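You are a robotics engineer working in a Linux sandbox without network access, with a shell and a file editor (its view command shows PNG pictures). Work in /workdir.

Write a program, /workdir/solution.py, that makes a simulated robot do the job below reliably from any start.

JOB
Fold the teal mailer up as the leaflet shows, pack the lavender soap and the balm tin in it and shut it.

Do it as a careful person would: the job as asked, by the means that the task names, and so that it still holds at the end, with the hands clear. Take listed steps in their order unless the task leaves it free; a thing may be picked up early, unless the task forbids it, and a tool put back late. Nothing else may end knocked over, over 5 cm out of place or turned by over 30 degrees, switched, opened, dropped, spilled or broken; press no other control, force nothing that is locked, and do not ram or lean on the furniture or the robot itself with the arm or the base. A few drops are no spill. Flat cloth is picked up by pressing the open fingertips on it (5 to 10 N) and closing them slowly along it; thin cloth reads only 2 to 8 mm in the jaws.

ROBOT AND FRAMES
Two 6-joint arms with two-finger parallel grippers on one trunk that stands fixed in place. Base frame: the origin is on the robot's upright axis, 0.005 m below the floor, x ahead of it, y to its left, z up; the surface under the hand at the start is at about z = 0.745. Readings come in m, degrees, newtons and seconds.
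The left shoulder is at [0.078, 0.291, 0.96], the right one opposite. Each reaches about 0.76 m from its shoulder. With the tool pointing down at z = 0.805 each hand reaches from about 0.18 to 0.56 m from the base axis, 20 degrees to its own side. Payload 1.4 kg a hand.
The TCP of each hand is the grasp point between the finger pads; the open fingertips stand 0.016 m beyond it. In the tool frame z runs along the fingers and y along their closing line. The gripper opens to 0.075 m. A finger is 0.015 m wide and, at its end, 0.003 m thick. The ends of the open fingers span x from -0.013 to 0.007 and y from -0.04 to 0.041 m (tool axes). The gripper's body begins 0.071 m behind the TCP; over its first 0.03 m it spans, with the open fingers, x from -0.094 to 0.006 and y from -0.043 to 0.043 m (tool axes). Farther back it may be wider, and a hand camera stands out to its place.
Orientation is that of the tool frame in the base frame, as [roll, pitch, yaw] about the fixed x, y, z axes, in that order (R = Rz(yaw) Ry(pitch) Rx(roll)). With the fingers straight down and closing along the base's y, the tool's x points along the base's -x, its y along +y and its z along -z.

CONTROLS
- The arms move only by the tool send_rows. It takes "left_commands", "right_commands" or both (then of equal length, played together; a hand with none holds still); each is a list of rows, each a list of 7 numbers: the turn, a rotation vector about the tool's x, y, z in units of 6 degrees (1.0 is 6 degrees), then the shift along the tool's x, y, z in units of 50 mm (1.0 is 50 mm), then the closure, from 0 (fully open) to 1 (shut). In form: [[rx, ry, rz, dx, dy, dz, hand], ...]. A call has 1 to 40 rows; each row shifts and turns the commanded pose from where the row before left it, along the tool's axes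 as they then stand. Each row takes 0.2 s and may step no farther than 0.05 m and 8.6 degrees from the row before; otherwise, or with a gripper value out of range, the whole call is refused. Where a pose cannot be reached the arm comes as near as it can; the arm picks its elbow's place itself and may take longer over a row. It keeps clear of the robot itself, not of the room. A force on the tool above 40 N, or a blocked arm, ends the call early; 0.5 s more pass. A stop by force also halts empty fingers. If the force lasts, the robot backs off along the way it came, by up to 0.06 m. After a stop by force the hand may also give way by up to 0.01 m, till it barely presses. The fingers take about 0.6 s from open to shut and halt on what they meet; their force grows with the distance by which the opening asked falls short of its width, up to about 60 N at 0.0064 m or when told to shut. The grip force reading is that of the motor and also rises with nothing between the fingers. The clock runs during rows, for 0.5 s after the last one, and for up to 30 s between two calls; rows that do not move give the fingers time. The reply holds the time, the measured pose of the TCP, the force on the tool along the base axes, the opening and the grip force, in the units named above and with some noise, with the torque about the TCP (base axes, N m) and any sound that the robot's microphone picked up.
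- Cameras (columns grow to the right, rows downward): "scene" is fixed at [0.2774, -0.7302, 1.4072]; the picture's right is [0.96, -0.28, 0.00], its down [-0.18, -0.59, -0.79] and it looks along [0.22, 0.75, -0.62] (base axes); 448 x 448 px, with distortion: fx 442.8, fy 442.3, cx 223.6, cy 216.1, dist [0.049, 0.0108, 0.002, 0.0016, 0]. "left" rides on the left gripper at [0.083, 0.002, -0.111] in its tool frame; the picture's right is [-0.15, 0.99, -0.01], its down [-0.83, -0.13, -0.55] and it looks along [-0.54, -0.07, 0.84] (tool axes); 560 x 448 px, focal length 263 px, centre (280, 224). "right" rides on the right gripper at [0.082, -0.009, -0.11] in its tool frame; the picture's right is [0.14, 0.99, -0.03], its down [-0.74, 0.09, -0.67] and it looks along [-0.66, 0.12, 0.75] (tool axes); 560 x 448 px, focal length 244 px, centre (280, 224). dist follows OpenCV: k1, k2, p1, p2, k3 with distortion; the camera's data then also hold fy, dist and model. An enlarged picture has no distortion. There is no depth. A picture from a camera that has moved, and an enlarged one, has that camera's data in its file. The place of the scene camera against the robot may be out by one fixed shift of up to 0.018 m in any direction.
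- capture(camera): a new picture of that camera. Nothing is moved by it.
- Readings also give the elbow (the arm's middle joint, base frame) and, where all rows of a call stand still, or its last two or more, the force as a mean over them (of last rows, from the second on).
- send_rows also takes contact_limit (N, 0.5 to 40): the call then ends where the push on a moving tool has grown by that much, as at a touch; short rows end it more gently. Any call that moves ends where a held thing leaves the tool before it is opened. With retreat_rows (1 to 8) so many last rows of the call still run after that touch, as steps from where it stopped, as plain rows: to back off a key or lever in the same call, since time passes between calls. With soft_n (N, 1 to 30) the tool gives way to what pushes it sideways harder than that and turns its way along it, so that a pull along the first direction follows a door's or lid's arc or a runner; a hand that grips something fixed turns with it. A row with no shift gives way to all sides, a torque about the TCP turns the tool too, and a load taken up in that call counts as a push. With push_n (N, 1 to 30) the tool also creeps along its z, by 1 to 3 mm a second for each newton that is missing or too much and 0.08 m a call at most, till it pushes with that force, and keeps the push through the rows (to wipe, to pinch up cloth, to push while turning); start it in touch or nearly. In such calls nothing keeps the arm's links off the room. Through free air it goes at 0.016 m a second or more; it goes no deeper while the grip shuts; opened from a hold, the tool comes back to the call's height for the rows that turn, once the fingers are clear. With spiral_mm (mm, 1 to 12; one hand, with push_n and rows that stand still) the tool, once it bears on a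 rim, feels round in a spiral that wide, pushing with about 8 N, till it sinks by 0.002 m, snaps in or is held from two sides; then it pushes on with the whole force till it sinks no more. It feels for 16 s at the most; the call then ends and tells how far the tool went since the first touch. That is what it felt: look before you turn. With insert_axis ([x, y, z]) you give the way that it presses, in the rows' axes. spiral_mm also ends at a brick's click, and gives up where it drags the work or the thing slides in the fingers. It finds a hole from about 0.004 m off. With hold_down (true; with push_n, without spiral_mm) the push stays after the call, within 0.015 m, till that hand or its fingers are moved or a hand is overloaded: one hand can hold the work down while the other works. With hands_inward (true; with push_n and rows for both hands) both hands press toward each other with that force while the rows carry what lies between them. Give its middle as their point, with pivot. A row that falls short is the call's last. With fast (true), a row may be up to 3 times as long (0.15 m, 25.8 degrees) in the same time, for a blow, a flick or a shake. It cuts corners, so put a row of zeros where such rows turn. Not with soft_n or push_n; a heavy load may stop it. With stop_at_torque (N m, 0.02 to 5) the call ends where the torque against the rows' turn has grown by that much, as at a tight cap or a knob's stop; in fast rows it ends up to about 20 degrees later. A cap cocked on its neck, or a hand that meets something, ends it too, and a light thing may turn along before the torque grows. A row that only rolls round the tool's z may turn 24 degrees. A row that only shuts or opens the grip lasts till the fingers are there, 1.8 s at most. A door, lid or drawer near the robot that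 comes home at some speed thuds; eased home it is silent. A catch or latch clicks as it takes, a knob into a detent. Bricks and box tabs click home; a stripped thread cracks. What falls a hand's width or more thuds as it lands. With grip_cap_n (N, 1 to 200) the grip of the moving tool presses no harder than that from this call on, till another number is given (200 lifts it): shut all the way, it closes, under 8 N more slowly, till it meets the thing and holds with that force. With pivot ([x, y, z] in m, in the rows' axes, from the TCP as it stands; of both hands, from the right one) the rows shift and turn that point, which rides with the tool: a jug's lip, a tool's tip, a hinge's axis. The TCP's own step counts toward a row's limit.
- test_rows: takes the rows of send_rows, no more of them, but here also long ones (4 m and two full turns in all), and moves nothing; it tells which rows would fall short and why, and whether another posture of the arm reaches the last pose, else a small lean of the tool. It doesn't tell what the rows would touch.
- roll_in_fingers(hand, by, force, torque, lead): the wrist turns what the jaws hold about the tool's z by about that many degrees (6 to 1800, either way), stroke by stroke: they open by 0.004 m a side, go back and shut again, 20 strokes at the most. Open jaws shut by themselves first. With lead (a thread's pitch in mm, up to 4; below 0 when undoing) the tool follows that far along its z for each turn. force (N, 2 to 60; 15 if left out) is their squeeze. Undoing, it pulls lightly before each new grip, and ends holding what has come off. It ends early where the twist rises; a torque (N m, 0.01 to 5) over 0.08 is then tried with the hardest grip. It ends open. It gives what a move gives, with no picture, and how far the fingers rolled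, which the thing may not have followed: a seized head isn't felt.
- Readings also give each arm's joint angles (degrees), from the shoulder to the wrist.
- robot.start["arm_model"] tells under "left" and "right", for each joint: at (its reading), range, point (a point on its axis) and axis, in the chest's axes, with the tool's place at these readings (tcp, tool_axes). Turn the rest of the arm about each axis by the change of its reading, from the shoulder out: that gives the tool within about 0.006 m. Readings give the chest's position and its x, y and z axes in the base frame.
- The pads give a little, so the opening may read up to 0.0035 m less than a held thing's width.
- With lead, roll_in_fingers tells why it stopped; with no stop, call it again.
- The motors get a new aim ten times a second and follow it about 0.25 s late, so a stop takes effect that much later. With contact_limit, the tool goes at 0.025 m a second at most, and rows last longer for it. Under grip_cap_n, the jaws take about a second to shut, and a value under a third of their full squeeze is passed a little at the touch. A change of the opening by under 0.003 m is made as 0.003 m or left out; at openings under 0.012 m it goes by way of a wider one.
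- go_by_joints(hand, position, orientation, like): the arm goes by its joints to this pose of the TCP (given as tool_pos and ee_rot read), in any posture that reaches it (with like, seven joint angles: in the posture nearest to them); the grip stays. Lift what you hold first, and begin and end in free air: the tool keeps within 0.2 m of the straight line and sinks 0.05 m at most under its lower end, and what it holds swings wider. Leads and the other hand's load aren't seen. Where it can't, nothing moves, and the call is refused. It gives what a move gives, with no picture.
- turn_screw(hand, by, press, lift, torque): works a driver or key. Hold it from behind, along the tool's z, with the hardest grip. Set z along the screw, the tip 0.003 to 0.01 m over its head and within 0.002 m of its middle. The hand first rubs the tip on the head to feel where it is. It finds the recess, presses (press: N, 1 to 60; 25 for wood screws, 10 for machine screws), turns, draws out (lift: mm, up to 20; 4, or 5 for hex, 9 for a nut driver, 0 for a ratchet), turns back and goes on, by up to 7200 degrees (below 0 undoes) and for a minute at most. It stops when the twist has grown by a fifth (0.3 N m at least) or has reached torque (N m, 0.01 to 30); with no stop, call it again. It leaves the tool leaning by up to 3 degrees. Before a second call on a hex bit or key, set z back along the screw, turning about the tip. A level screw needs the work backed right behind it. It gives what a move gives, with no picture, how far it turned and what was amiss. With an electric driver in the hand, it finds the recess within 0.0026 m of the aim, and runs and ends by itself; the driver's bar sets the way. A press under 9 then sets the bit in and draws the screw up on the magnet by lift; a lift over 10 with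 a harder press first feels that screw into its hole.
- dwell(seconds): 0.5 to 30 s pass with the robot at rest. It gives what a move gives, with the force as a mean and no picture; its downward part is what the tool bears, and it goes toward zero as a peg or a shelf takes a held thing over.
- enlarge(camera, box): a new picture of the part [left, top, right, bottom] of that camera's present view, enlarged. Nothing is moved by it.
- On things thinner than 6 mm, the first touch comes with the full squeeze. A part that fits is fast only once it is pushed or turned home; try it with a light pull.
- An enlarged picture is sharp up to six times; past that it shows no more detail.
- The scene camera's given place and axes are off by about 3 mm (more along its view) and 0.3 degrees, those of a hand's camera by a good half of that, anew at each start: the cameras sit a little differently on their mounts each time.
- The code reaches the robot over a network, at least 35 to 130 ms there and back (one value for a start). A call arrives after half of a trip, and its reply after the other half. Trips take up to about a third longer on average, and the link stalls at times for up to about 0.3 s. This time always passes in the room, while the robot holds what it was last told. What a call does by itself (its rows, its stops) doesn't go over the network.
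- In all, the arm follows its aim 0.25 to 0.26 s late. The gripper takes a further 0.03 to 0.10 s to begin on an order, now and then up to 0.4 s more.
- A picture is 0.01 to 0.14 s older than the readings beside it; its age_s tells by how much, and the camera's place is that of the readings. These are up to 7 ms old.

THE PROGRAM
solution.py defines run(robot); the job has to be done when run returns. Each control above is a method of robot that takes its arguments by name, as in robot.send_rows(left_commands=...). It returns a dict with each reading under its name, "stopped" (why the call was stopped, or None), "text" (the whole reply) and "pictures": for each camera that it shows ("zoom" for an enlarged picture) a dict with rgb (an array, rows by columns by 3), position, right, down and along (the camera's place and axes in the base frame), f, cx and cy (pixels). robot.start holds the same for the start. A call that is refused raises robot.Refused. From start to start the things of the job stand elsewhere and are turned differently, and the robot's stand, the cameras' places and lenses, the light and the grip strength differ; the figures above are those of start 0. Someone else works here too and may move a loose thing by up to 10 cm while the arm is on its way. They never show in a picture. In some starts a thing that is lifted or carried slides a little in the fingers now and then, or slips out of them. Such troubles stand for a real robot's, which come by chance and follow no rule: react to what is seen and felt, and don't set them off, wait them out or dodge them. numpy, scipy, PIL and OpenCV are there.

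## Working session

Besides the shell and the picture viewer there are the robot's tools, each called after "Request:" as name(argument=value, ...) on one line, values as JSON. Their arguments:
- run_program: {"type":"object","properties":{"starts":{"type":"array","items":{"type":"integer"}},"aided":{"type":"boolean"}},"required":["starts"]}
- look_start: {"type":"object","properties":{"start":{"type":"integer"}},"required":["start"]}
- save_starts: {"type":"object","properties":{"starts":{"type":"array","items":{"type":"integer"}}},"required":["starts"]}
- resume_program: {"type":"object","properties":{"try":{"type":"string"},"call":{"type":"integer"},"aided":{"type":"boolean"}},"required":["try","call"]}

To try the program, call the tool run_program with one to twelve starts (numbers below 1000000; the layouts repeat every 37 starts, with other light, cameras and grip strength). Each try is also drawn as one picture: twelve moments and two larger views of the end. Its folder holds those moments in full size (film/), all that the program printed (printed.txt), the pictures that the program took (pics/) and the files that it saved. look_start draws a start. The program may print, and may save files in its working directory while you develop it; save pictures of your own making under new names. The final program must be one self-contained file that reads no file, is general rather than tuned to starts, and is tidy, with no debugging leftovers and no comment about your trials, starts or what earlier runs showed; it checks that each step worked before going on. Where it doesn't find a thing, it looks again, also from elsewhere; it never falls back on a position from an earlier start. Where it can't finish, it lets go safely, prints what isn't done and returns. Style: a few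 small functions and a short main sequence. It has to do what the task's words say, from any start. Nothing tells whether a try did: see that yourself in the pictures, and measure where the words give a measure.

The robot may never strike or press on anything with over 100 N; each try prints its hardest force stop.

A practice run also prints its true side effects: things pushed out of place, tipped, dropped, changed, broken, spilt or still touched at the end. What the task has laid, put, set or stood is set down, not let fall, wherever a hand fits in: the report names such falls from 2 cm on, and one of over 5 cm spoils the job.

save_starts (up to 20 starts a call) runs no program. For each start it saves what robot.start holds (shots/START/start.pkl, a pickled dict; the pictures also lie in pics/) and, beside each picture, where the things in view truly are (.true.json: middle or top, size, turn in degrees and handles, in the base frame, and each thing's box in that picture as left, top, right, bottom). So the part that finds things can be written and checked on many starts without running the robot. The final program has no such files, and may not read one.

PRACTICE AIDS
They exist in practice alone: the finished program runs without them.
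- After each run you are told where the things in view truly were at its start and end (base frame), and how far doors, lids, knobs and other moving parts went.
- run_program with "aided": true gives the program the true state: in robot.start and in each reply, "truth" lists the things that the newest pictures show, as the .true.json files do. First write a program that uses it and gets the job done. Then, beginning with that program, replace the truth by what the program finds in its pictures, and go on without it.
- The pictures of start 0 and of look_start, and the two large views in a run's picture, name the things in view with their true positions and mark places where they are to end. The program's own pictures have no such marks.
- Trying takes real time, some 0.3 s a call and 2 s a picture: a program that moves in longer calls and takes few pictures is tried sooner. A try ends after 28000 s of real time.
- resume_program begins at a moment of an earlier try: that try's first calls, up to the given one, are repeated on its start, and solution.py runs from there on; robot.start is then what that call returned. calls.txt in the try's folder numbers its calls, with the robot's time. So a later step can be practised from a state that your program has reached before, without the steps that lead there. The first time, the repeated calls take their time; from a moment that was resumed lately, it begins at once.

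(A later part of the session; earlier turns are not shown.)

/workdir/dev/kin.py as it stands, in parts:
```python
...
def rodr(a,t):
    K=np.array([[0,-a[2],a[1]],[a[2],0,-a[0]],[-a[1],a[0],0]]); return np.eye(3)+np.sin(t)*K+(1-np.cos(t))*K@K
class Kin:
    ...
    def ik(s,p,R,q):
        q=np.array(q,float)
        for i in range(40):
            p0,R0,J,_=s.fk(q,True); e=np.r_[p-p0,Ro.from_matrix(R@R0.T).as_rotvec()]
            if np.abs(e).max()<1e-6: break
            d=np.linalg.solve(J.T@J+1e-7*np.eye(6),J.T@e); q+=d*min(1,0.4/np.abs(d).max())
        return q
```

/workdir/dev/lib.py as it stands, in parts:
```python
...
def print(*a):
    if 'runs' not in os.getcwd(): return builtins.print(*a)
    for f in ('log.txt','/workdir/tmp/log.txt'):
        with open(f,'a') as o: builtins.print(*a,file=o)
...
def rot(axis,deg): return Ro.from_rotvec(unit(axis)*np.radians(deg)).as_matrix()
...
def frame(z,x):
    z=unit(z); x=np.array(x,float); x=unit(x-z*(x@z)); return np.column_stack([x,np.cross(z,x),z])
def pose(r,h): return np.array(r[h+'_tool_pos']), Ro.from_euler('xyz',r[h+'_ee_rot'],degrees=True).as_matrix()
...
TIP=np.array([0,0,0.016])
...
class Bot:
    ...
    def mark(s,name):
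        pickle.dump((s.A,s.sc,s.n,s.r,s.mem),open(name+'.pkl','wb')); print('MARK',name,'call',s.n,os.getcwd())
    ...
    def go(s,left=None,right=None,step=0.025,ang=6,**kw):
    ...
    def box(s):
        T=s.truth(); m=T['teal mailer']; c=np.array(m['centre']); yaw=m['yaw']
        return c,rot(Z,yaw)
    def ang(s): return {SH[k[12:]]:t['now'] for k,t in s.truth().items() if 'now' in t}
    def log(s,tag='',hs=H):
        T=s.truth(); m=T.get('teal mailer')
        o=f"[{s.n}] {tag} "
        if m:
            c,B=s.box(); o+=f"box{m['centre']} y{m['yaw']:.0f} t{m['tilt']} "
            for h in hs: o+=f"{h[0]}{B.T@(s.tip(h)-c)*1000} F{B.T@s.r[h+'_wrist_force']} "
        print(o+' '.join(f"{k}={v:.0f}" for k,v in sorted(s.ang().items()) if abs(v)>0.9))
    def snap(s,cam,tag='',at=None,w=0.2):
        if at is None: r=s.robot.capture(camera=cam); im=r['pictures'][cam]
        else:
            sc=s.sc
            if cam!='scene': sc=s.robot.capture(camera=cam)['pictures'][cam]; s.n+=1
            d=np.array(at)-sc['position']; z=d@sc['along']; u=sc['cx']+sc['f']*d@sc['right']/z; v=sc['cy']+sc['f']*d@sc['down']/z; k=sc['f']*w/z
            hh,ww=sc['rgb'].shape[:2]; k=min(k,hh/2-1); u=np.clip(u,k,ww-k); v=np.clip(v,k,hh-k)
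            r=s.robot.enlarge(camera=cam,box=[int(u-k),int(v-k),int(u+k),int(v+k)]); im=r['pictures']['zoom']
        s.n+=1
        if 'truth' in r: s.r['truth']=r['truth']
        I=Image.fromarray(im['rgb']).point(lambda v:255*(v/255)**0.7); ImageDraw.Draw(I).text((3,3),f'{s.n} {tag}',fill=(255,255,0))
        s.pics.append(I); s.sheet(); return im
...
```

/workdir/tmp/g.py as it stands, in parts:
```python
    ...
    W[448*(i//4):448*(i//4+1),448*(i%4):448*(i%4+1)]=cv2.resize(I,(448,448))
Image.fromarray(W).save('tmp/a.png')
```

Request:
run_program(starts=[9], aided=true)

```text
start 9: the program ran to its end; ended at 28 s after 28 calls; force stops 0; side effects: gift is still touched; picture: runs/008_start9/film.png
truly, at the start (base frame, m): teal mailer middle [0.485, 0.068, 0.751], turned -70.0 degrees; lavender soap middle [0.592, -0.214, 0.761], turned -162.0 degrees; teal mailer inside top [0.489, 0.07, 0.752], turned -70.0 degrees; balm tin middle [0.588, 0.316, 0.758], turned 156.0 degrees; teal mailer left inner wall middle [0.418, 0.248, 0.751], turned to 0.0 degrees (shut 90.0, open 0.0); teal mailer left wall top middle [0.431, 0.215, 0.751], turned to 0.0 degrees (shut 90.0, open 0.0)
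truly, at the end (base frame, m): teal mailer middle [0.485, 0.068, 0.751], turned -70.0 degrees; lavender soap middle [0.592, -0.214, 0.761], turned -162.0 degrees; teal mailer inside top [0.489, 0.07, 0.752], turned -70.0 degrees; balm tin middle [0.588, 0.316, 0.758], turned 156.0 degrees; teal mailer back wall middle [0.569, 0.099, 0.751], turned to 0.0 degrees (shut 90.0, open 0.0); teal mailer front wall middle [0.402, 0.037, 0.751], turned to -0.0 degrees (shut 90.0, open 0.0); teal mailer right front ear middle [0.441, -0.065, 0.751], turned to -0.0 degrees (shut 90.0, open 0.0); teal mailer left outer wall middle [0.443, 0.182, 0.751], turned to 0.0 degrees (shut 90.0, open 0.0); teal mailer left back ear middle [0.529, 0.202, 0.751], turned to 0.0 degrees (shut 90.0, open 0.0); teal mailer right outer wall middle [0.527, -0.045, 0.751], turned to 0.0 degrees (shut 90.0, open 0.0); teal mailer left wall top middle [0.431, 0.215, 0.751], turned to -0.0 degrees (shut 90.0, open 0.0); teal mailer right back ear middle [0.605, -0.005, 0.751], turned to 0.0 degrees (shut 90.0, open 0.0); teal mailer left front ear middle [0.365, 0.141, 0.751], turned to -0.0 degrees (shut 90.0, open 0.0); teal mailer lid middle [0.65, 0.129, 0.751], turned to -0.0 degrees (shut 90.0, open 0.0); teal mailer right wall top middle [0.539, -0.079, 0.751], turned to -0.0 degrees (shut 90.0, open 0.0); teal mailer left lid wing middle [0.616, 0.224, 0.751], turned to 0.0 degrees (shut 90.0, open 0.0)
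truly, parts that move: teal mailer left inner wall turns from 90 (shut) to 0 (open) degrees: 0 at the start, 0 to 0 on the way, -0 at the end; teal mailer left wall top turns from 90 (shut) to 0 (open) degrees: 0 at the start, 0 to 0 on the way, -0 at the end; teal mailer back wall turns from 90 (shut) to 0 (open) degrees: -0 at the start, -0 to -0 on the way, 0 at the end; teal mailer front wall turns from 90 (shut) to 0 (open) degrees: 0 at the start, 0 to 0 on the way, -0 at the end; teal mailer right front ear turns from 90 (shut) to 0 (open) degrees: -0 at the start, -0 to -0 on the way, -0 at the end; teal mailer left outer wall turns from 90 (shut) to 0 (open) degrees: -0 at the start, -0 to -0 on the way, 0 at the end; teal mailer left back ear turns from 90 (shut) to 0 (open) degrees: 0 at the start, 0 to 0 on the way, 0 at the end; teal mailer left front ear turns from 90 (shut) to 0 (open) degrees: -0 at the start, -0 to -0 on the way, -0 at the end
```

```bash
cd /workdir && cut -c1-220 tmp/log.txt
```

```text
[1] above box[0.485, 0.068, 0.751] y-70 t0 l[-12.   26.3  78.5] F[-0.5 -1.4  0.1] r[  39.2 -145.8   77.7] F[ 0.5 -2.2 -0.1] 
[2] near box[0.485, 0.068, 0.751] y-70 t0 l[-12.   23.9  13.8] F[ 0.2  0.8 -0.1] r[  37.6 -144.1   13.5] F[-0.1  0.4  0.4] 
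[5] near box[0.485, 0.068, 0.751] y-70 t0 l[-7.9 29.7 16.4] F[-1.3 -1.1  0.7] r[  40.  -138.6   15.1] F[-0.8  0.1 -2. ] 
[6] z8 box[0.485, 0.068, 0.751] y-70 t0 l[-9.6 27.5  7.6] F[-0.1  1.3  0.3] r[  43.1 -140.     5.9] F[0.  0.3 1.1] 
[7] z4 box[0.485, 0.068, 0.751] y-70 t0 l[-9.7 27.4  2.5] F[-0.1 -0.6  1.5] r[  43.1 -140.     2.3] F[-0.2 -0.6  0.4] 
[8] z2 box[0.485, 0.068, 0.751] y-70 t0 l[-9.8 27.2 -0.6] F[-0.3 -0.5  1.1] r[  42.9 -139.2    0.5] F[0.8 0.5 2.8] 
[9] z0 box[0.485, 0.068, 0.751] y-70 t0 l[-9.3 28.  -0.9] F[-0.6  0.1  1.1] r[  43.  -139.2    0.4] F[ 0.9 -0.1  2.4] 
[10] z-2 box[0.485, 0.068, 0.751] y-70 t0 l[-8.9 28.1 -2. ] F[-0.2 -0.2  0.9] r[  42.5 -139.4    0.4] F[ 1.7 -0.3  3.6] 
[11] z-4 box[0.485, 0.068, 0.751] y-70 t0 l[-8.8 28.  -2.1] F[-1.  -1.1  2.4] r[  42.5 -139.4    0.4] F[1.  0.5 4.9] 
[12] press box[0.485, 0.068, 0.751] y-70 t0 l[-10.4  28.   -4.5] F[-2.2  1.1 12.5] r[  42.5 -139.3    0.3] F[1.2 0.5 3.7] 
MARK a call 12 /workdir/runs/008_start9
[15] y-135 box[0.485, 0.068, 0.751] y-70 t0 l[-10.4  27.8  -4.7] F[-3.   0.8 12.7] r[  42.6 -138.9    0.3] F[ 0.9 -2.4  3.1] 
[16] y-130 box[0.485, 0.068, 0.751] y-70 t0 l[-10.3  27.9  -4.7] F[-2.5  1.  11.8] r[  42.6 -138.5    0.5] F[ 1.8 -3.4  2.7] 
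[17] y-125 box[0.485, 0.068, 0.751] y-70 t0 l[-10.3  27.9  -4.7] F[-3.2  1.8 12.8] r[  42.5 -137.     0.5] F[ 1.2 -4.2  3.3] 
[18] y-120 box[0.485, 0.068, 0.751] y-70 t0 l[-10.3  27.9  -4.7] F[-3.   0.9 12.8] r[  42.2 -135.4    0.8] F[ 3.1 -5.2  5.7] 
[19] y-115 box[0.485, 0.068, 0.751] y-70 t0 l[-10.3  27.9  -4.7] F[-2.2  1.2 12.6] r[  41.7 -132.5    0.8] F[ 1.1 -4.3  3.3] 
[21] a5 box[0.485, 0.068, 0.751] y-70 t0 l[-10.3  27.8  -4.7] F[-2.7  1.2 12.7] r[  40.1 -127.1    2.8] F[-0.1  1.6 -0.1] 
[22] a10 box[0.485, 0.068, 0.751] y-70 t0 l[-10.3  27.8  -4.7] F[-2.2  0.9 12.3] r[  39.  -119.9    9.2] F[ 0.1 -0.3 -2.5] 
[23] a20 box[0.485, 0.068, 0.751] y-70 t0 l[-10.3  27.8  -4.7] F[-2.2  2.1 12.4] r[  38.9 -117.1   17.8] F[-0.   0.2 -1.4] 
[24] a30 box[0.485, 0.068, 0.751] y-70 t0 l[-10.3  27.8  -4.7] F[-2.9  1.2 11.2] r[  38.4 -113.7   26.3] F[-0.6  0.9 -1.4] 
[25] a45 box[0.485, 0.068, 0.751] y-70 t0 l[-10.3  27.8  -4.6] F[-2.   1.2 11.8] r[  36.8 -100.7   41.8] F[-0.4 -1.3  0.2] 
[26] a60 box[0.485, 0.068, 0.751] y-70 t0 l[-10.2  27.8  -4.6] F[-2.3  1.4 12.4] r[ 38.2 -89.2  51.7] F[ 0.8 -2.7  0.9] 
```

View /workdir/tmp/sheet0.png

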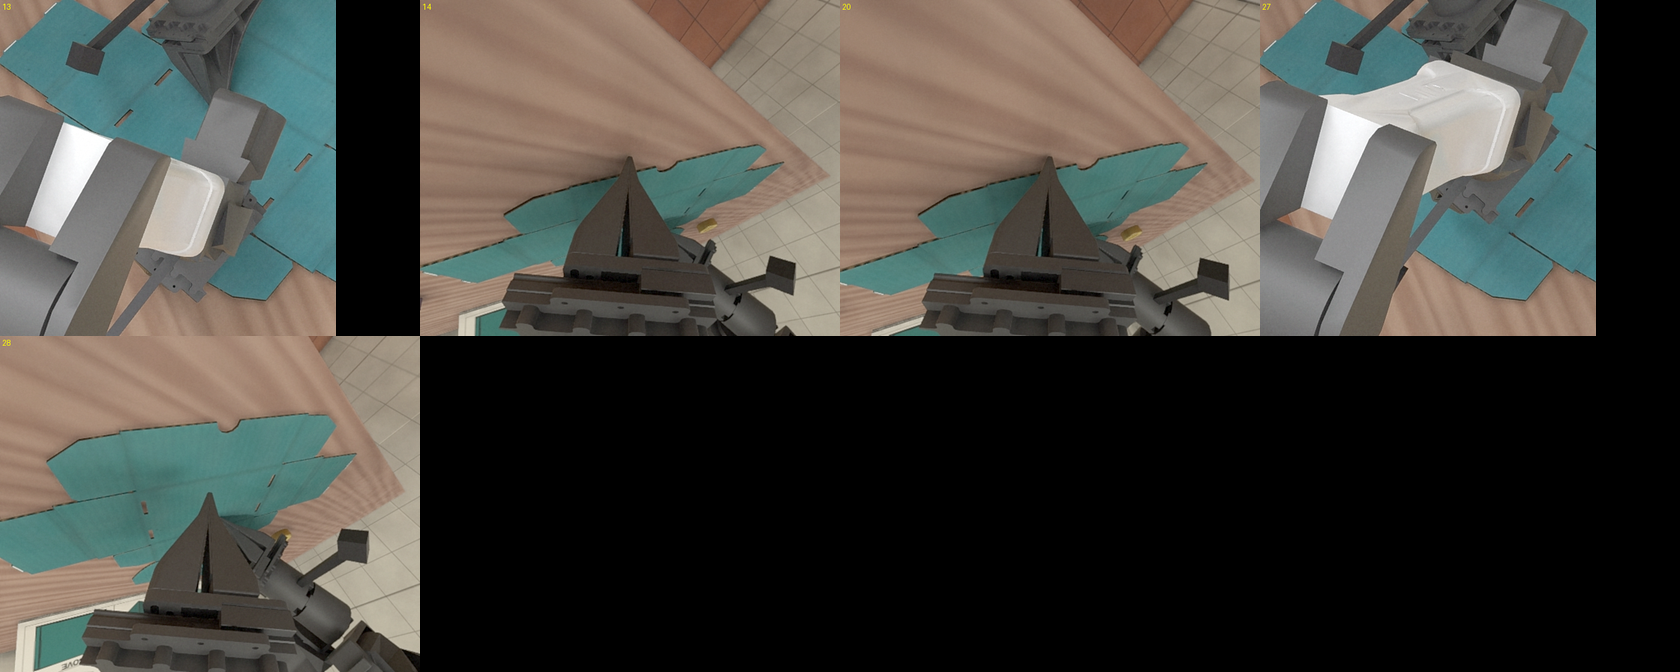

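```bash
cd /workdir && cat > tmp/rect.py <<'EOF'
import sys; sys.path.insert(0,'dev')
from lib import *
import cv2, json
cam={k:np.array(v) for k,v in json.load(open('runs/002_start9/pics/006_zoom.json')).items()}
I=np.array(Image.open('runs/002_start9/blank.png'))
def rect(c,yaw,xs,ys):
    B=rot(Z,yaw); x,y=np.meshgrid(xs,ys); P=c+np.stack([x,y,0*x+1.5],-1)@B.T/1000; d=P-cam['position']; z=d@cam['along']
    return cv2.remap(I,(cam['cx']+cam['f']*(d@cam['right'])/z).astype('f'),(cam['cy']+cam['f']*(d@cam['down'])/z).astype('f'),cv2.INTER_CUBIC)
from scipy.optimize import minimize
c0=np.array([0.485,0.068,0.751])
def cost(v):
    R=rect(c0+rot(Z,-70)@[v[0]/1000,0,0],-70+v[1],np.arange(-240,241.),np.arange(-140,310.)).astype(float); m=R[...,1]-R[...,0]; m=np.clip(m,-15,25)
    return np.mean((m-m[:,::-1])**2)
v=minimize(cost,[0,0],method='Nelder-Mead',options=dict(initial_simplex=[[0,0],[3,0],[0,1]])).x; print(v)
def cost2(y):
    R=rect(c0+rot(Z,-70)@[v[0]/1000,y/1000,0],-70+v[1],np.r_[np.arange(-240,-150.),np.arange(150,240.)],np.arange(-80,81.)).astype(float); m=np.clip(R[...,1]-R[...,0],-15,25)
    return np.mean((m-m[::-1])**2)
ys=np.arange(-20,20,0.1); y=ys[np.argmin([cost2(t) for t in ys])]; print(y)
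S=3.5
xs=np.arange(-20,240,1/S); ys=np.arange(300,-130,-1/S)
A=rect(c0+rot(Z,-70)@[v[0]/1000,y/1000,0],-70+v[1],xs,ys).astype(float); Bm=rect(c0+rot(Z,-70)@[v[0]/1000,y/1000,0],-70+v[1],-xs,ys)
A=(A+Bm)/2; m=(A[...,1]-A[...,0]>15).astype(np.uint8)
cs,_=cv2.findContours(m,cv2.RETR_LIST,cv2.CHAIN_APPROX_NONE)
for c in cs:
    if len(c)>30: p=cv2.approxPolyDP(c,2.2,True)[:,0]; print([(round(xs[a],1).item(),round(ys[b],1).item()) for a,b in p])
R=np.clip(A*2,0,255).astype(np.uint8)
for x in range(0,240,20):
    for yy in range(-120,300,20): cv2.circle(R,(int((x+20)*S),int((300-yy)*S)),1,(255,255,0),-1)
    cv2.putText(R,str(x),(int((x+20)*S),12),0,0.4,(255,255,255))
for yy in range(-120,300,20): cv2.putText(R,str(yy),(0,int((300-yy)*S)),0,0.4,(255,255,255))
Image.fromarray(R).save('tmp/a.png')
EOF
python3 tmp/rect.py
```

```text
[-1.4  0.1]
2.2000000000003155
[(87.7, -58.6), (90.9, -57.4), (94.6, -59.4), (88.6, -60.0)]
[(82.0, -18.0), (84.0, -18.3), (85.1, -20.3), (85.1, -39.4), (83.1, -41.7), (80.6, -40.9), (80.0, -37.4), (80.3, -20.6)]
[(82.0, 41.7), (84.3, 41.1), (85.1, 38.9), (85.1, 21.7), (84.6, 19.1), (82.9, 18.0), (80.9, 18.6), (80.0, 20.9), (80.3, 39.4)]
[(86.9, 58.6), (88.6, 60.6), (92.6, 60.3), (93.4, 59.4), (90.0, 57.1)]
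[(-20.0, 292.0), (-20.0, -122.3), (-11.7, -121.7), (-9.7, -117.1), (-6.0, -113.1), (-0.9, -111.4), (6.0, -113.1), (9.7, -117.1), (11.1, -121.1), (12.9, -122.3), (83.1, -122.3), (88.3, -120.0), (114.0, -118.0), (136.0, -105.7), (138.3, -103.4), (138.6, -68.6), (138.3, -64.9), (134.6, -59.7), (135.4, -58.6), (153.1, -58.3), (157.7, -54.0), (221.4, -51.1), (224.6, -50.0), (224.9, -42.3), (226.6, -39.1), (226.6, -20.6), (224.9, -16.6), (224.9, 17.1), (226.9, 21.4), (226.0, 23.1), (226.3, 39.4), (224.9, 42.3), (224.6, 50.0), (221.7, 51.1), (157.7, 53.4), (153.4, 58.0), (135.7, 58.9), (134.9, 60.6), (138.0, 64.6), (138.6, 70.9), (138.0, 104.0), (114.0, 118.0), (88.9, 119.7), (85.1, 122.3), (79.7, 124.3), (80.9, 125.4), (95.4, 130.6), (104.6, 136.3), (116.6, 148.0), (133.4, 171.7), (134.0, 174.9), (133.1, 206.3), (117.4, 212.6), (81.1, 224.9), (78.6, 226.9), (77.7, 231.7), (74.3, 233.4), (72.9, 235.4), (72.9, 269.1), (71.4, 277.1), (67.1, 284.6), (61.1, 289.4), (55.4, 291.4), (44.6, 292.3)]
```

View /workdir/tmp/a.png

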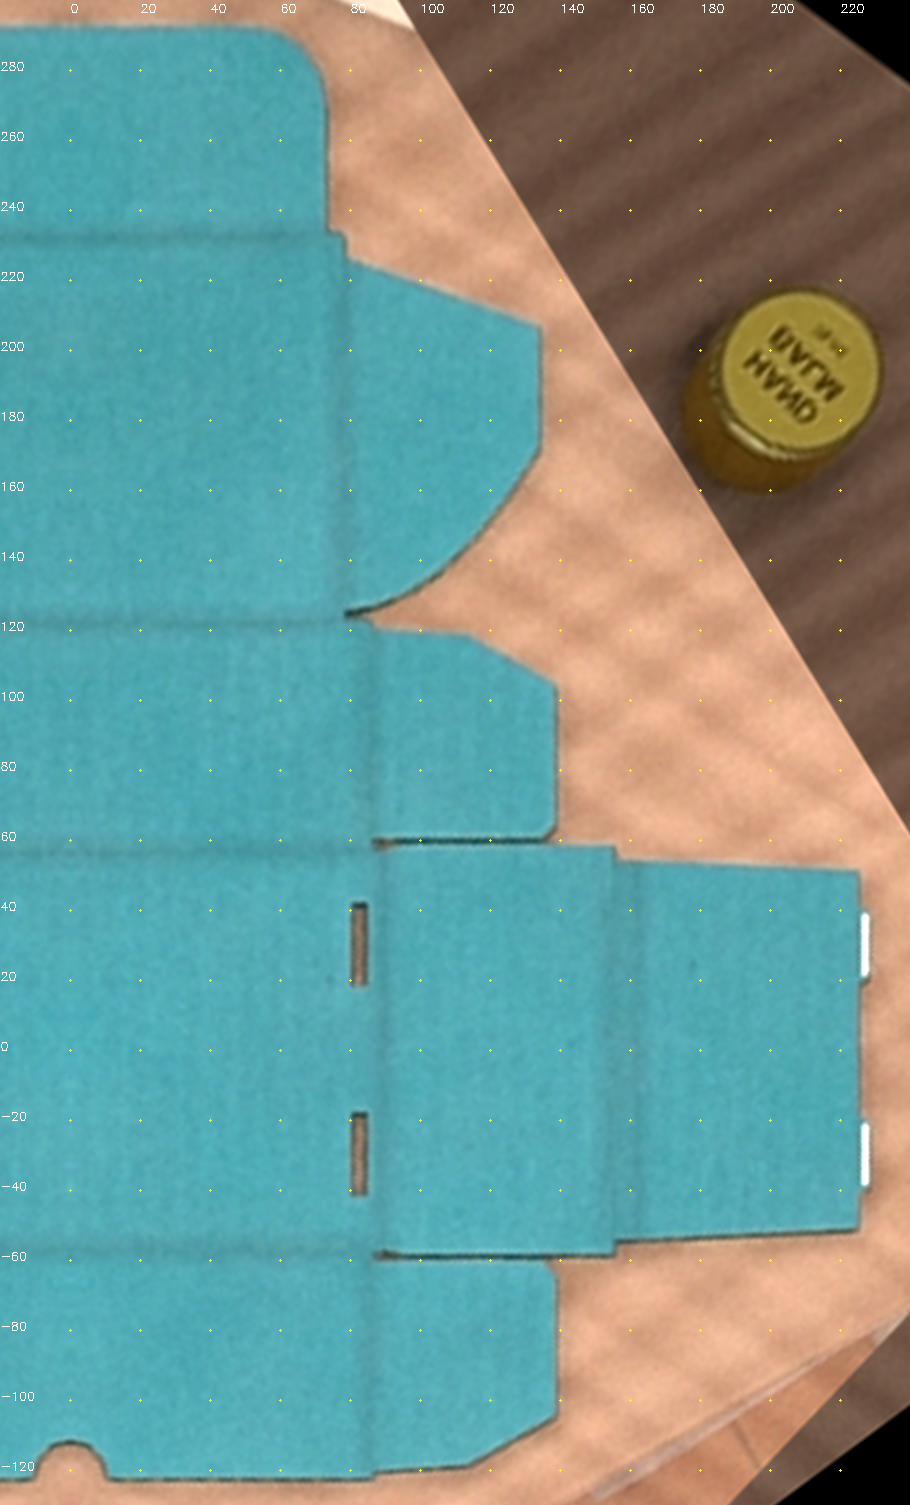

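```bash
cd /workdir
cat > dev/model.py <<'EOF'
import numpy as np, cv2
from scipy.spatial.transform import Rotation as Ro
from scipy.ndimage import map_coordinates
from kin import rodr
def mirror(h): return h+[(-x,y) for x,y in h[::-1]]
PAN={'base':(None,None,None,mirror([(88.3,-56.5),(88.3,56.5)])),
 'F':('base',(0,-56.5),(-1,0),mirror([(4,-111.3),(9,-115),(11,-121.5),(85,-121.5),(85,-56.5)])),
 'B':('base',(0,56.5),(1,0),mirror([(85,56.5),(85,121.4)])),
 'L':('B',(0,121.4),(1,0),mirror([(77,121.4),(77,231.1)])),
 'T':('L',(0,231.1),(1,0),mirror([(72.3,231.1),(72.3,270),(70.5,278),(66.5,284.5),(60,288.7),(52,290.3)]))}
for k,s in (('l',-1),('r',1)):
    def side(p): return [(s*x,y) for x,y in p][::s]
    ear=[(85,60),(134,60),(137.5,64),(137.5,103.5),(113,117.3),(85,119.3)]
    PAN[k+'be']=('B',(s*85,0),(0,-s),side(ear))
    PAN[k+'fe']=('F',(s*85,0),(0,-s),side([(x,-y) for x,y in ear[::-1]]))
    PAN[k+'o']=('base',(s*88.3,0),(0,-s),side([(88.3,-57.8),(153.3,-57.8),(153.3,57.8),(88.3,57.8)]))
    PAN[k+'t']=(k+'o',(s*153.3,0),(0,-s),side([(153.3,-53.5),(160,-53.5),(160,53.5),(153.3,53.5)]))
    PAN[k+'i']=(k+'t',(s*160,0),(0,-s),side([(160,-53.3),(223.5,-50.5),(223.5,50.5),(160,53.3)]))
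    PAN[k+'w']=('L',(s*77,0),(0,-s),side([(77,124.5),(95,130),(104,135.6),(116,147.3),(132.7,171),(132.7,205.3),(77,224.5)]))
def frames(ang):
    T={}
    for k,(par,pv,ax,_) in PAN.items():
        if par is None: T[k]=(np.eye(3),np.zeros(3)); continue
        r=rodr((*ax,0),np.radians(ang.get(k,0))); p=np.array([*pv,0])/1000; R,t=T[par]; T[k]=(R@r,t+R@(p-r@p))
    return T
def inside(poly,p):
    a=np.array(poly,float); b=np.roll(a,-1,0); x,y=p[:,:1],p[:,1:2]
    with np.errstate(divide='ignore',invalid='ignore'):
        return (((a[:,1]>y)!=(b[:,1]>y))&(x<a[:,0]+(y-a[:,1])*(b[:,0]-a[:,0])/(b[:,1]-a[:,1]))).sum(1)%2==1
def outline(step=4):
    P=[];N=[]
    for k,(_,_,_,poly) in PAN.items():
        a=np.array(poly,float)
        for p,q in zip(a,np.roll(a,-1,0)):
            L=np.linalg.norm(q-p); n=max(1,int(L/step)); t=(q-p)/L
            for i in range(n): P.append(p+(q-p)*(i+.5)/n); N.append([t[1],-t[0]])
    P=np.array(P);N=np.array(N); ok=np.ones(len(P),bool)
    for k,v in PAN.items():
        for d in (1,5): ok&=~inside(v[3],P+d*N)
    return np.c_[P[ok],np.full(ok.sum(),1.5)]/1000,np.c_[N[ok],np.zeros(ok.sum())]
def camR(im): return np.column_stack([im['right'],im['down'],im['along']])
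def proj(im,pc):
    x,y=pc[...,0]/pc[...,2],pc[...,1]/pc[...,2]
    if 'dist' in im:
        k1,k2,p1,p2,k3=im['dist']; r=x*x+y*y; g=1+r*(k1+r*(k2+r*k3)); x,y=x*g+2*p1*x*y+p2*(r+2*x*x),y*g+p1*(r+2*y*y)+2*p2*x*y
    return np.stack([im['cx']+im['f']*x,im['cy']+im.get('fy',im['f'])*y],-1)-0.5
def tealness(rgb):
    I=cv2.GaussianBlur(rgb.astype('f'),(0,0),0.7); return (I[...,1]-I[...,0])/(I[...,1]+I[...,0]+10), I
OUT=outline()
def fitflat(im,R,t,ranges=(40,25,12,6,4)):
    """R,t: box->camera"""
    T,I=tealness(im['rgb']); D=I[...,1]-I[...,0]; P,N=OUT; h,w=T.shape
    for rg in ranges:
        pc=P@R.T+t; u=proj(im,pc); tg=np.cross([0,0,1],N); d=proj(im,(P+1e-3*tg)@R.T+t)-u; n=np.c_[d[:,1],-d[:,0]]; n/=np.linalg.norm(n,axis=1)[:,None]
        n*=np.sign(np.sum(n*(proj(im,(P+1e-3*N)@R.T+t)-u),1))[:,None]
        s=np.arange(-rg-6,rg+6.01,0.5); U=u[:,None]+s[None,:,None]*n[:,None]
        pr=map_coordinates(T,[U[...,1],U[...,0]],order=1,cval=0); dd=map_coordinates(I[...,1]+I[...,2]-2*I[...,0],[U[...,1],U[...,0]],order=1,cval=0)
        k=np.arange(12,len(s)-12); g=dd[:,k-1]-dd[:,k+1]; ok=(pr[:,k-5]>0.15)&(pr[:,k+11]<-0.05)
        sc=np.where(ok,g,0)*np.exp(-(s[k]/rg)**2/2); j=sc.argmax(1); v=(sc.max(1)>3)&(pc[:,2]>0.03)
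        tgt=(u+s[k][j][:,None]*n)[v]; nv=n[v]; Pv=P[v]
        if v.sum()<20: return None
        for it in range(6):
            def res(x): return np.sum((proj(im,(Pv@R.T+t)@Ro.from_rotvec(x[:3]).as_matrix().T+x[3:])-tgt)*nv,1)
            r=res(np.zeros(6)); J=np.stack([(res(e*1e-5)-r)/1e-5 for e in np.eye(6)],1); W=1/(1+(r/(rg/6))**2)
            A=(J.T*W)@J; x=-np.linalg.solve(A+np.diag([10]*3+[100]*3)*rg**2,(J.T*W)@r); Q=Ro.from_rotvec(x[:3]).as_matrix(); R=Q@R; t=Q@t+x[3:]
    return R,t,A,int(v.sum()),float(np.median(np.abs(r))),(Pv,tgt,nv,r)
EOF
cat > solution.py <<'EOF'
import sys; sys.path.insert(0,'/workdir/dev')
from lib import *
def run(robot):
    b=Bot(robot); c,B=b.box(); rng=np.random.default_rng(1); D=[]
    for h,sg in (('left',1),('right',-1)):
        o='right' if h=='left' else 'left'
        b.go(**{o:([0.3,-sg*0.4,0.95],frame(-Z,-X),0)})
        a=b.A[h]; k=0
        while k<24:
            p=np.array([c[0]+rng.uniform(-0.05,0.1),c[1]+rng.uniform(-0.1,0.1),c[2]+rng.uniform(0.04,0.16)])
            R=rot(X,-sg*rng.uniform(-10,50))@rot(Y,rng.uniform(-25,15))@rot(Z,-sg*30+rng.uniform(-70,70))@frame(-Z,-X)
            q=a.ik(p-R@TIP,R,np.radians([20,40,70,70,90,0]))
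            if np.any(q<a.rng[:,0]+0.06) or np.any(q>a.rng[:,1]-0.06) or q[2]<0.5: continue
            b.go(**{h:(p,R,k%2)}); b.go(**{h:(p,R,k%2)}); k+=1
            im=robot.capture(camera=h)['pictures'][h]
            D.append((h,a.side.copy(),{k:v for k,v in b.r.items() if k not in('pictures',)},im))
    pickle.dump((robot.start['arm_model'],D),open('d.pkl','wb'))
EOF
```

```text
(no output)
```

Request:
run_program(starts=[1], aided=true)

```text
start 1: the program ran to its end; ended at 177 s after 146 calls; force stops 1, the hardest at 44 N; side effects: none; picture: runs/009_start1/film.png
truly, at the start (base frame, m): teal mailer middle [0.441, -0.004, 0.748], turned -132.0 degrees; lavender soap middle [0.339, -0.403, 0.758], turned 98.0 degrees; teal mailer inside top [0.444, -0.007, 0.75], turned -132.0 degrees; balm tin middle [0.503, 0.25, 0.755], turned 106.0 degrees; teal mailer right inner wall middle [0.313, -0.147, 0.748], turned to 0.0 degrees (shut 90.0, open 0.0); teal mailer right wall top middle [0.336, -0.121, 0.748], turned to 0.0 degrees (shut 90.0, open 0.0); teal mailer right outer wall middle [0.36, -0.094, 0.748], turned to -0.0 degrees (shut 90.0, open 0.0); teal mailer right front ear middle [0.302, -0.027, 0.748], turned to -0.0 degrees (shut 90.0, open 0.0); teal mailer right back ear middle [0.433, -0.144, 0.748], turned to 0.0 degrees (shut 90.0, open 0.0); teal mailer front wall middle [0.375, 0.055, 0.748], turned to 0.0 degrees (shut 90.0, open 0.0); teal mailer back wall middle [0.507, -0.063, 0.748], turned to -0.0 degrees (shut 90.0, open 0.0); teal mailer right lid wing middle [0.505, -0.197, 0.748], turned to 0.0 degrees (shut 90.0, open 0.0); teal mailer left front ear middle [0.449, 0.136, 0.748], turned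 to -0.0 degrees (shut 90.0, open 0.0); teal mailer lid middle [0.572, -0.122, 0.748], turned to -0.0 degrees (shut 90.0, open 0.0); teal mailer left outer wall middle [0.521, 0.086, 0.748], turned to -0.0 degrees (shut 90.0, open 0.0); teal mailer left back ear middle [0.579, 0.019, 0.748], turned to 0.0 degrees (shut 90.0, open 0.0)
truly, at the end (base frame, m): teal mailer middle [0.438, -0.008, 0.748], turned -132.0 degrees; lavender soap middle [0.339, -0.403, 0.758], turned 98.0 degrees; teal mailer inside top [0.441, -0.01, 0.75], turned -132.0 degrees; balm tin middle [0.503, 0.25, 0.755], turned 106.0 degrees; teal mailer front wall middle [0.372, 0.052, 0.748], turned to 0.0 degrees (shut 90.0, open 0.0); teal mailer right outer wall middle [0.357, -0.098, 0.748], turned to 0.0 degrees (shut 90.0, open 0.0); teal mailer back wall middle [0.505, -0.067, 0.748], turned to 0.0 degrees (shut 90.0, open 0.0); teal mailer right front ear middle [0.299, -0.031, 0.748], turned to 0.0 degrees (shut 90.0, open 0.0); teal mailer right back ear middle [0.43, -0.148, 0.748], turned to 0.0 degrees (shut 90.0, open 0.0); teal mailer right wall top middle [0.333, -0.124, 0.748], turned to 0.0 degrees (shut 90.0, open 0.0); teal mailer left outer wall middle [0.519, 0.082, 0.748], turned to 0.0 degrees (shut 90.0, open 0.0); teal mailer left front ear middle [0.446, 0.133, 0.748], turned to 0.1 degrees (shut 90.0, open 0.0); teal mailer left back ear middle [0.577, 0.016, 0.748], turned to 0.0 degrees (shut 90.0, open 0.0); teal mailer right inner wall middle [0.31, -0.151, 0.748], turned to -0.0 degrees (shut 90.0, open 0.0); teal mailer left wall top middle [0.543, 0.109, 0.748], turned to -0.0 degrees (shut 90.0, open 0.0); teal mailer lid middle [0.569, -0.126, 0.748],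 turned to -0.0 degrees (shut 90.0, open 0.0)
truly, parts that move: teal mailer right inner wall turns from 90 (shut) to 0 (open) degrees: 0 at the start, 0 to 0 on the way, -0 at the end; teal mailer right wall top turns from 90 (shut) to 0 (open) degrees: 0 at the start, 0 to 0 on the way, 0 at the end; teal mailer right outer wall turns from 90 (shut) to 0 (open) degrees: -0 at the start, -0 to -0 on the way, 0 at the end; teal mailer right front ear turns from 90 (shut) to 0 (open) degrees: -0 at the start, -0 to -0 on the way, 0 at the end; teal mailer right back ear turns from 90 (shut) to 0 (open) degrees: 0 at the start, 0 to 0 on the way, 0 at the end; teal mailer front wall turns from 90 (shut) to 0 (open) degrees: 0 at the start, 0 to 0 on the way, 0 at the end; teal mailer back wall turns from 90 (shut) to 0 (open) degrees: -0 at the start, -0 to -0 on the way, 0 at the end; teal mailer right lid wing turns from 90 (shut) to 0 (open) degrees: 0 at the start, 0 to 0 on the way, 0 at the end
```

```bash
cd /workdir && cut -c1-250 tmp/log.txt | grep -v clip; grep -c clip tmp/log.txt; cat > tmp/an2.py <<'EOF'
import sys; sys.path.insert(0,'dev')
from lib import *
from model import *
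def truebox(r):
    T={t['name']:t for t in r['truth']}; m=T['teal mailer']; return np.array(m['centre']),rot(Z,m['yaw'])
M,D=pickle.load(open('runs/009_start1/d.pkl','rb')); out=[];pics=[]
for h,side,r,im in D:
    c,B=truebox(r); C=camR(im); f=fitflat(im,C.T@B,C.T@(c-im['position']))
    if f is None: print('none'); continue
    R,t,A,n,med,(Pv,tgt,nv,res)=f
    Ct=B@R.T; pt=c-Ct@t; dR=Ct@C.T; p,Rt=pose(r,h); tip=p+Rt@TIP; tt=pt+dR@(tip-im['position'])
    tc=C.T@(tip-im['position']); G=np.c_[-np.cross(np.eye(3),tc).T*-1,np.eye(3)]; sd=np.sqrt(np.trace(G@np.linalg.inv(A)@G.T))*1000
    print(h[0],np.round(np.array(r[h+'_joint angles'])[[0,1,3,4,5,6]]).astype(int),side.round().astype(int),n,'%.2f'%med,'dtip',(tt-tip)*1000,'drot',np.degrees(Ro.from_matrix(dR).as_rotvec()),'sd %.1f'%sd)
    out.append((h,side,r,im,f))
    I=im['rgb'].copy()
    for u in proj(im,OUT[0]@R.T+t): cv2.circle(I,tuple(np.round(u).astype(int)),1,(255,255,0),-1)
    pics.append(I)
pickle.dump((M,out),open('tmp/fit.pkl','wb'))
Image.fromarray(np.hstack([pics[i] for i in (1,8,30)])).save('tmp/a.png')
EOF
python3 tmp/an2.py
```

```text
   # 30 {'stops so far': '1, the hardest at 44 N', 'stopped in row 16 (left hand)': 'the force on the tool passed its limit at 44 N (the readings are from after the stop); the commanded pose is now the measured one'}
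   # 30 STOP stopped in row 16 (left hand): the force on the tool passed its limit at 44 N (the readings are from after the stop); the commanded pose is now the measured one
   # 31 {'stops so far': '1, the hardest at 44 N'}
   # 32 {'stops so far': '1, the hardest at 44 N'}
   # 33 {'stops so far': '1, the hardest at 44 N'}
   # 34 {'stops so far': '1, the hardest at 44 N'}
   # 35 {'stops so far': '1, the hardest at 44 N'}
   # 36 {'stops so far': '1, the hardest at 44 N'}
   # 37 {'stops so far': '1, the hardest at 44 N'}
   # 38 {'stops so far': '1, the hardest at 44 N'}
   # 39 {'stops so far': '1, the hardest at 44 N'}
   # 40 {'stops so far': '1, the hardest at 44 N'}
   # 41 {'stops so far': '1, the hardest at 44 N'}
   # 42 {'stops so far': '1, the hardest at 44 N'}
   # 43 {'stops so far': '1, the hardest at 44 N'}
   # 44 {'stops so far': '1, the hardest at 44 N'}
   # 45 {'stops so far': '1, the hardest at 44 N'}
   # 46 {'stops so far': '1, the hardest at 44 N'}
   # 47 {'stops so far': '1, the hardest at 44 N'}
   # 48 {'stops so far': '1, the hardest at 44 N'}
   # 49 {'stops so far': '1, the hardest at 44 N'}
   # 50 {'stops so far': '1, the hardest at 44 N'}
   # 51 {'stops so far': '1, the hardest at 44 N'}
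   # 52 {'stops so far': '1, the hardest at 44 N'}
   # 53 {'stops so far': '1, the hardest at 44 N'}
   # 54 {'stops so far': '1, the hardest at 44 N'}
   # 55 {'stops so far': '1, the hardest at 44 N'}
   # 56 {'stops so far': '1, the hardest at 44 N'}
   # 57 {'stops so far': '1, the hardest at 44 N'}
   # 58 {'stops so far': '1, the hardest at 44 N'}
   # 59 {'stops so far': '1, the hardest at 44 N'}
   # 60 {'stops so far': '1, the hardest at 44 N'}
   # 61 {'stops so far': '1, the hardest at 44 N'}
   # 62 {'stops so far': '1, the hardest at 44 N'}
   # 63 {'stops so far': '1, the hardest at 44 N'}
   # 64 {'stops so far': '1, the hardest at 44 N'}
   # 65 {'stops so far': '1, the hardest at 44 N'}
   # 66 {'stops so far': '1, the hardest at 44 N'}
   # 67 {'stops so far': '1, the hardest at 44 N'}
   # 68 {'stops so far': '1, the hardest at 44 N'}
   # 69 {'stops so far': '1, the hardest at 44 N'}
   # 70 {'stops so far': '1, the hardest at 44 N'}
   # 71 {'stops so far': '1, the hardest at 44 N'}
   # 72 {'stops so far': '1, the hardest at 44 N'}
   # 73 {'stops so far': '1, the hardest at 44 N'}
   # 74 {'stops so far': '1, the hardest at 44 N'}
   # 75 {'stops so far': '1, the hardest at 44 N'}
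   # 76 {'stops so far': '1, the hardest at 44 N'}
   # 77 {'stops so far': '1, the hardest at 44 N'}
   # 78 {'stops so far': '1, the hardest at 44 N'}
   # 79 {'stops so far': '1, the hardest at 44 N'}
   # 80 {'stops so far': '1, the hardest at 44 N'}
   # 81 {'stops so far': '1, the hardest at 44 N'}
   # 82 {'stops so far': '1, the hardest at 44 N'}
   # 83 {'stops so far': '1, the hardest at 44 N'}
   # 84 {'stops so far': '1, the hardest at 44 N'}
   # 85 {'stops so far': '1, the hardest at 44 N'}
   # 86 {'stops so far': '1, the hardest at 44 N'}
   # 87 {'stops so far': '1, the hardest at 44 N'}
   # 88 {'stops so far': '1, the hardest at 44 N'}
   # 89 {'stops so far': '1, the hardest at 44 N'}
   # 90 {'stops so far': '1, the hardest at 44 N'}
   # 91 {'stops so far': '1, the hardest at 44 N'}
   # 92 {'stops so far': '1, the hardest at 44 N'}
   # 93 {'stops so far': '1, the hardest at 44 N'}
   # 94 {'stops so far': '1, the hardest at 44 N'}
   # 95 {'stops so far': '1, the hardest at 44 N'}
   # 96 {'stops so far': '1, the hardest at 44 N'}
   # 97 {'stops so far': '1, the hardest at 44 N'}
   # 98 {'stops so far': '1, the hardest at 44 N'}
20
l [ 14  37 105   8  50 -10] [-1  1 -1 -1 -1 -1] 296 0.04 dtip [-1.4  4.3 -4.1] drot [-0.1  4.8  1.9] sd 0.3
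l [ 32  31 100  24  87  -8] [ 1  1 -1  1  1  1] 345 0.03 dtip [-0.6 11.1 -4.3] drot [0.6 3.  2.7] sd 0.3
l [38 50 54 68 88 76] [ 1  1 -1  1 -1  1] 274 0.02 dtip [ 2.3 10.9 -2.5] drot [1.7 2.1 3.1] sd 0.5
l [25 50 60 51 93 62] [-1  1  1 -1  1 -1] 195 0.02 dtip [-1.4  4.5 -3.1] drot [0.  2.9 2.7] sd 0.7
l [30 56 57 46 59 64] [ 1  1 -1 -1 -1  1] 215 0.03 dtip [ 2.7  9.2 -3.5] drot [1.6 4.  2.5] sd 0.6
l [39 56 49 79 95 58] [ 1  1 -1  1  1  1] 280 0.02 dtip [2.7 9.4 0.2] drot [1.5 1.3 3.1] sd 0.5
l [32 61 35 69 75 41] [-1 -1  1 -1 -1 -1] 239 0.03 dtip [-2.9  8.2 -4.6] drot [1.6 3.2 2.7] sd 0.7
l [ 20  19 116  13  64  45] [-1 -1  1 -1 -1  1] 292 0.01 dtip [-0.4  4.8 -5.3] drot [0.  4.2 2. ] sd 0.6
l [34 58 45 61 50  3] [ 1  1 -1  1 -1 -1] 158 0.02 dtip [ 1.1 11.1 -3. ] drot [2.5 3.9 2.4] sd 1.3
l [ 25  19 115   3  60  12] [-1 -1  1 -1  1  1] 239 0.03 dtip [-2.   6.4 -8.4] drot [0.2 4.4 1.8] sd 1.5
l [27 38 89 38 60 -8] [ 1  1 -1  1  1 -1] 290 0.03 dtip [ 0.3 10.6 -1.3] drot [1.5 3.9 2.8] sd 0.4
l [ 28  48  57  64  83 -19] [ 1  1 -1  1  1 -1] 323 0.02 dtip [-1.1 10.7 -1.3] drot [0.9 2.8 3.1] sd 0.5
l [45 52 62 51 93 26] [ 1  1 -1 -1  1  1] 183 0.03 dtip [ 0.9 14.  -2.7] drot [1.4 2.2 2.8] sd 0.9
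l [14 66 33 70 56 46] [-1  1 -1  1 -1  1] 252 0.01 dtip [-4.   4.7 -2.5] drot [0.6 4.5 2.5] sd 0.6
l [ 36  51  76  30  84 -38] [ 1 -1  1 -1 -1 -1] 210 0.02 dtip [-1.5 15.1 -6.3] drot [1.1 3.2 3.5] sd 0.6
l [ 23  40  91  29  58 -46] [-1 -1  1  1 -1 -1] 294 0.01 dtip [-2.7  9.3 -5.3] drot [1.1 4.3 2.5] sd 0.2
l [23 51 80 10 65 45] [ 1  1 -1 -1  1  1] 144 0.01 dtip [-0.1  7.3 -5.6] drot [0.4 4.2 2.8] sd 1.6
l [ 27  39 108   2  60  78] [ 1 -1  1 -1 -1  1] 229 0.03 dtip [ 2.7  8.5 -5.9] drot [0.9 4.3 2.5] sd 0.3
l [26 50 63 56 85 61] [ 1  1 -1  1  1 -1] 218 0.02 dtip [-1.   7.5 -1.6] drot [0.8 2.7 3.3] sd 0.6
l [ 26  40  73  63  78 -17] [ 1 -1  1  1 -1 -1] 321 0.01 dtip [-1.  10.5 -0.1] drot [1.5 2.8 3.3] sd 0.6
l [ 29  42 100  -7  70  -7] [ 1  1  1 -1 -1  1] 204 0.01 dtip [-0.3 11.6 -8.7] drot [0.4 4.1 2.6] sd 1.1
l [29 44 88 32 80  2] [-1  1 -1  1  1  1] 262 0.04 dtip [-1.4 10.  -1.8] drot [0.9 3.  2.9] sd 0.2
l [ 17  29 105  30  56  11] [-1 -1  1 -1 -1  1] 308 0.02 dtip [-2.6  4.8 -1.5] drot [0.7 4.2 2.4] sd 0.5
l [40 30 99 22 85 82] [ 1  1 -1  1  1  1] 284 0.01 dtip [ 2.2 10.6 -6.3] drot [1.  2.9 2.9] sd 0.3
r [ 28  33 110   7  70  59] [ 1  1 -1 -1  1  1] 181 0.03 dtip [-5.5  1.9  2.4] drot [-0.8 -3.8  1.9] sd 0.6
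r [ 33  26 110  25  76 -57] [ 1 -1  1 -1  1 -1] 184 0.03 dtip [ 2.4 -0.3  2.8] drot [-0.1 -2.9  2.4] sd 0.7
r [ 28  31 110  13  76  38] [-1  1  1 -1  1  1] 202 0.01 dtip [-5.9  3.5  2.5] drot [-0.7 -3.5  2.4] sd 0.5
r [15 34 89 48 63 53] [-1  1 -1  1 -1  1] 236 0.02 dtip [-5.9  4.2  2.7] drot [-0.6 -3.7  2.4] sd 0.7
r [38 40 91 22 96 68] [ 1  1 -1 -1  1  1] 181 0.07 dtip [-6.1  5.4  1.9] drot [-1.  -2.7  2. ] sd 0.9
r [ 21  30 114   4  57  72] [-1 -1  1 -1 -1  1] 180 0.03 dtip [-7.6  4.1  3.3] drot [-1.  -4.1  1.9] sd 0.6
r [ 9 70 46 61 42  1] [-1  1 -1  1 -1 -1] 180 0.01 dtip [-6.2  0.6 -2.2] drot [-0.5 -4.3  1.9] sd 0.4
r [ 20  33 112   8  55  61] [ 1 -1  1 -1  1  1] 184 0.06 dtip [-5.6  1.5  2.2] drot [-0.8 -4.1  1.6] sd 0.5
r [33 68 36 72 96 60] [ 1 -1  1 -1  1  1] 203 0.06 dtip [-5.1  3.3 -0.8] drot [-0.1 -2.   2.5] sd 0.4
r [ 29  58  60  47  54 -56] [-1  1 -1  1 -1 -1] 153 0.04 dtip [ 0.1  0.8 -1.6] drot [ 0.2 -3.8  2.3] sd 1.0
r [34 46 86 10 78 63] [ 1 -1  1  1  1  1] 101 0.13 dtip [-5.7  1.6  0.9] drot [-1.1 -3.3  1.6] sd 1.5
r [36 42 74 46 79 -1] [ 1 -1 -1  1  1 -1] 173 0.01 dtip [-2.8 -0.7 -0. ] drot [-0.2 -2.9  2.2] sd 1.1
r [ 16  49  74  41  46 -18] [-1  1 -1  1 -1 -1] 179 0.02 dtip [-2.8 -2.7 -1.8] drot [-0.2 -4.2  1.7] sd 1.3
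r [24 53 66 75 86 64] [ 1  1 -1  1  1  1] 148 0.07 dtip [-2.5  4.  -1.2] drot [ 0.9 -2.9  2.5] sd 0.5
r [ 31  29  91  44 107  56] [ 1 -1  1 -1  1 -1] 220 0.02 dtip [-5.9  4.8  2.3] drot [-0.8 -1.9  2.2] sd 0.8
r [ 45  45  60  61  96 -30] [ 1  1 -1  1 -1 -1] 199 0.02 dtip [-2.2  1.2  1.2] drot [-0.  -2.5  2.2] sd 0.9
r [ 18  30  92  24  61 -14] [-1 -1  1 -1 -1  1] 199 0.02 dtip [-3.3 -0.8  1.3] drot [-1.  -3.7  2. ] sd 1.2
r [29 34 88 42 75 -4] [ 1  1 -1  1  1  1] 193 0.01 dtip [-2.4 -0.7  1. ] drot [-0.1 -3.4  2.2] sd 0.6
r [30 43 93 13 56 39] [ 1  1  1 -1 -1  1] 130 0.02 dtip [-4.3 -0.3 -0.1] drot [-0.3 -4.3  1.4] sd 1.2
r [27 36 96 30 69 67] [-1 -1 -1  1  1  1] 188 0.04 dtip [-7.1  4.5  1.7] drot [-0.5 -3.5  2.5] sd 0.5
r [ 34  31  96  28  74 -14] [ 1 -1  1 -1  1 -1] 174 0.03 dtip [-1.2 -1.3  0.7] drot [-0.3 -3.2  2. ] sd 1.2
r [ 42  26 102  27  93 -50] [ 1 -1  1 -1  1 -1] 194 0.02 dtip [-0.3  1.   3.8] drot [-0.4 -2.5  2.2] sd 0.8
r [ 30  59  54  47  47 -62] [-1  1 -1  1 -1 -1] 122 0.02 dtip [-0.6  2.2 -1.7] drot [ 0.1 -4.2  1.8] sd 1.3
r [ 29  30 106  18  76  62] [ 0 -1  1  1  1  1] 179 0.04 dtip [-6.   4.7  2.6] drot [-0.9 -3.4  2.1] sd 0.8
```

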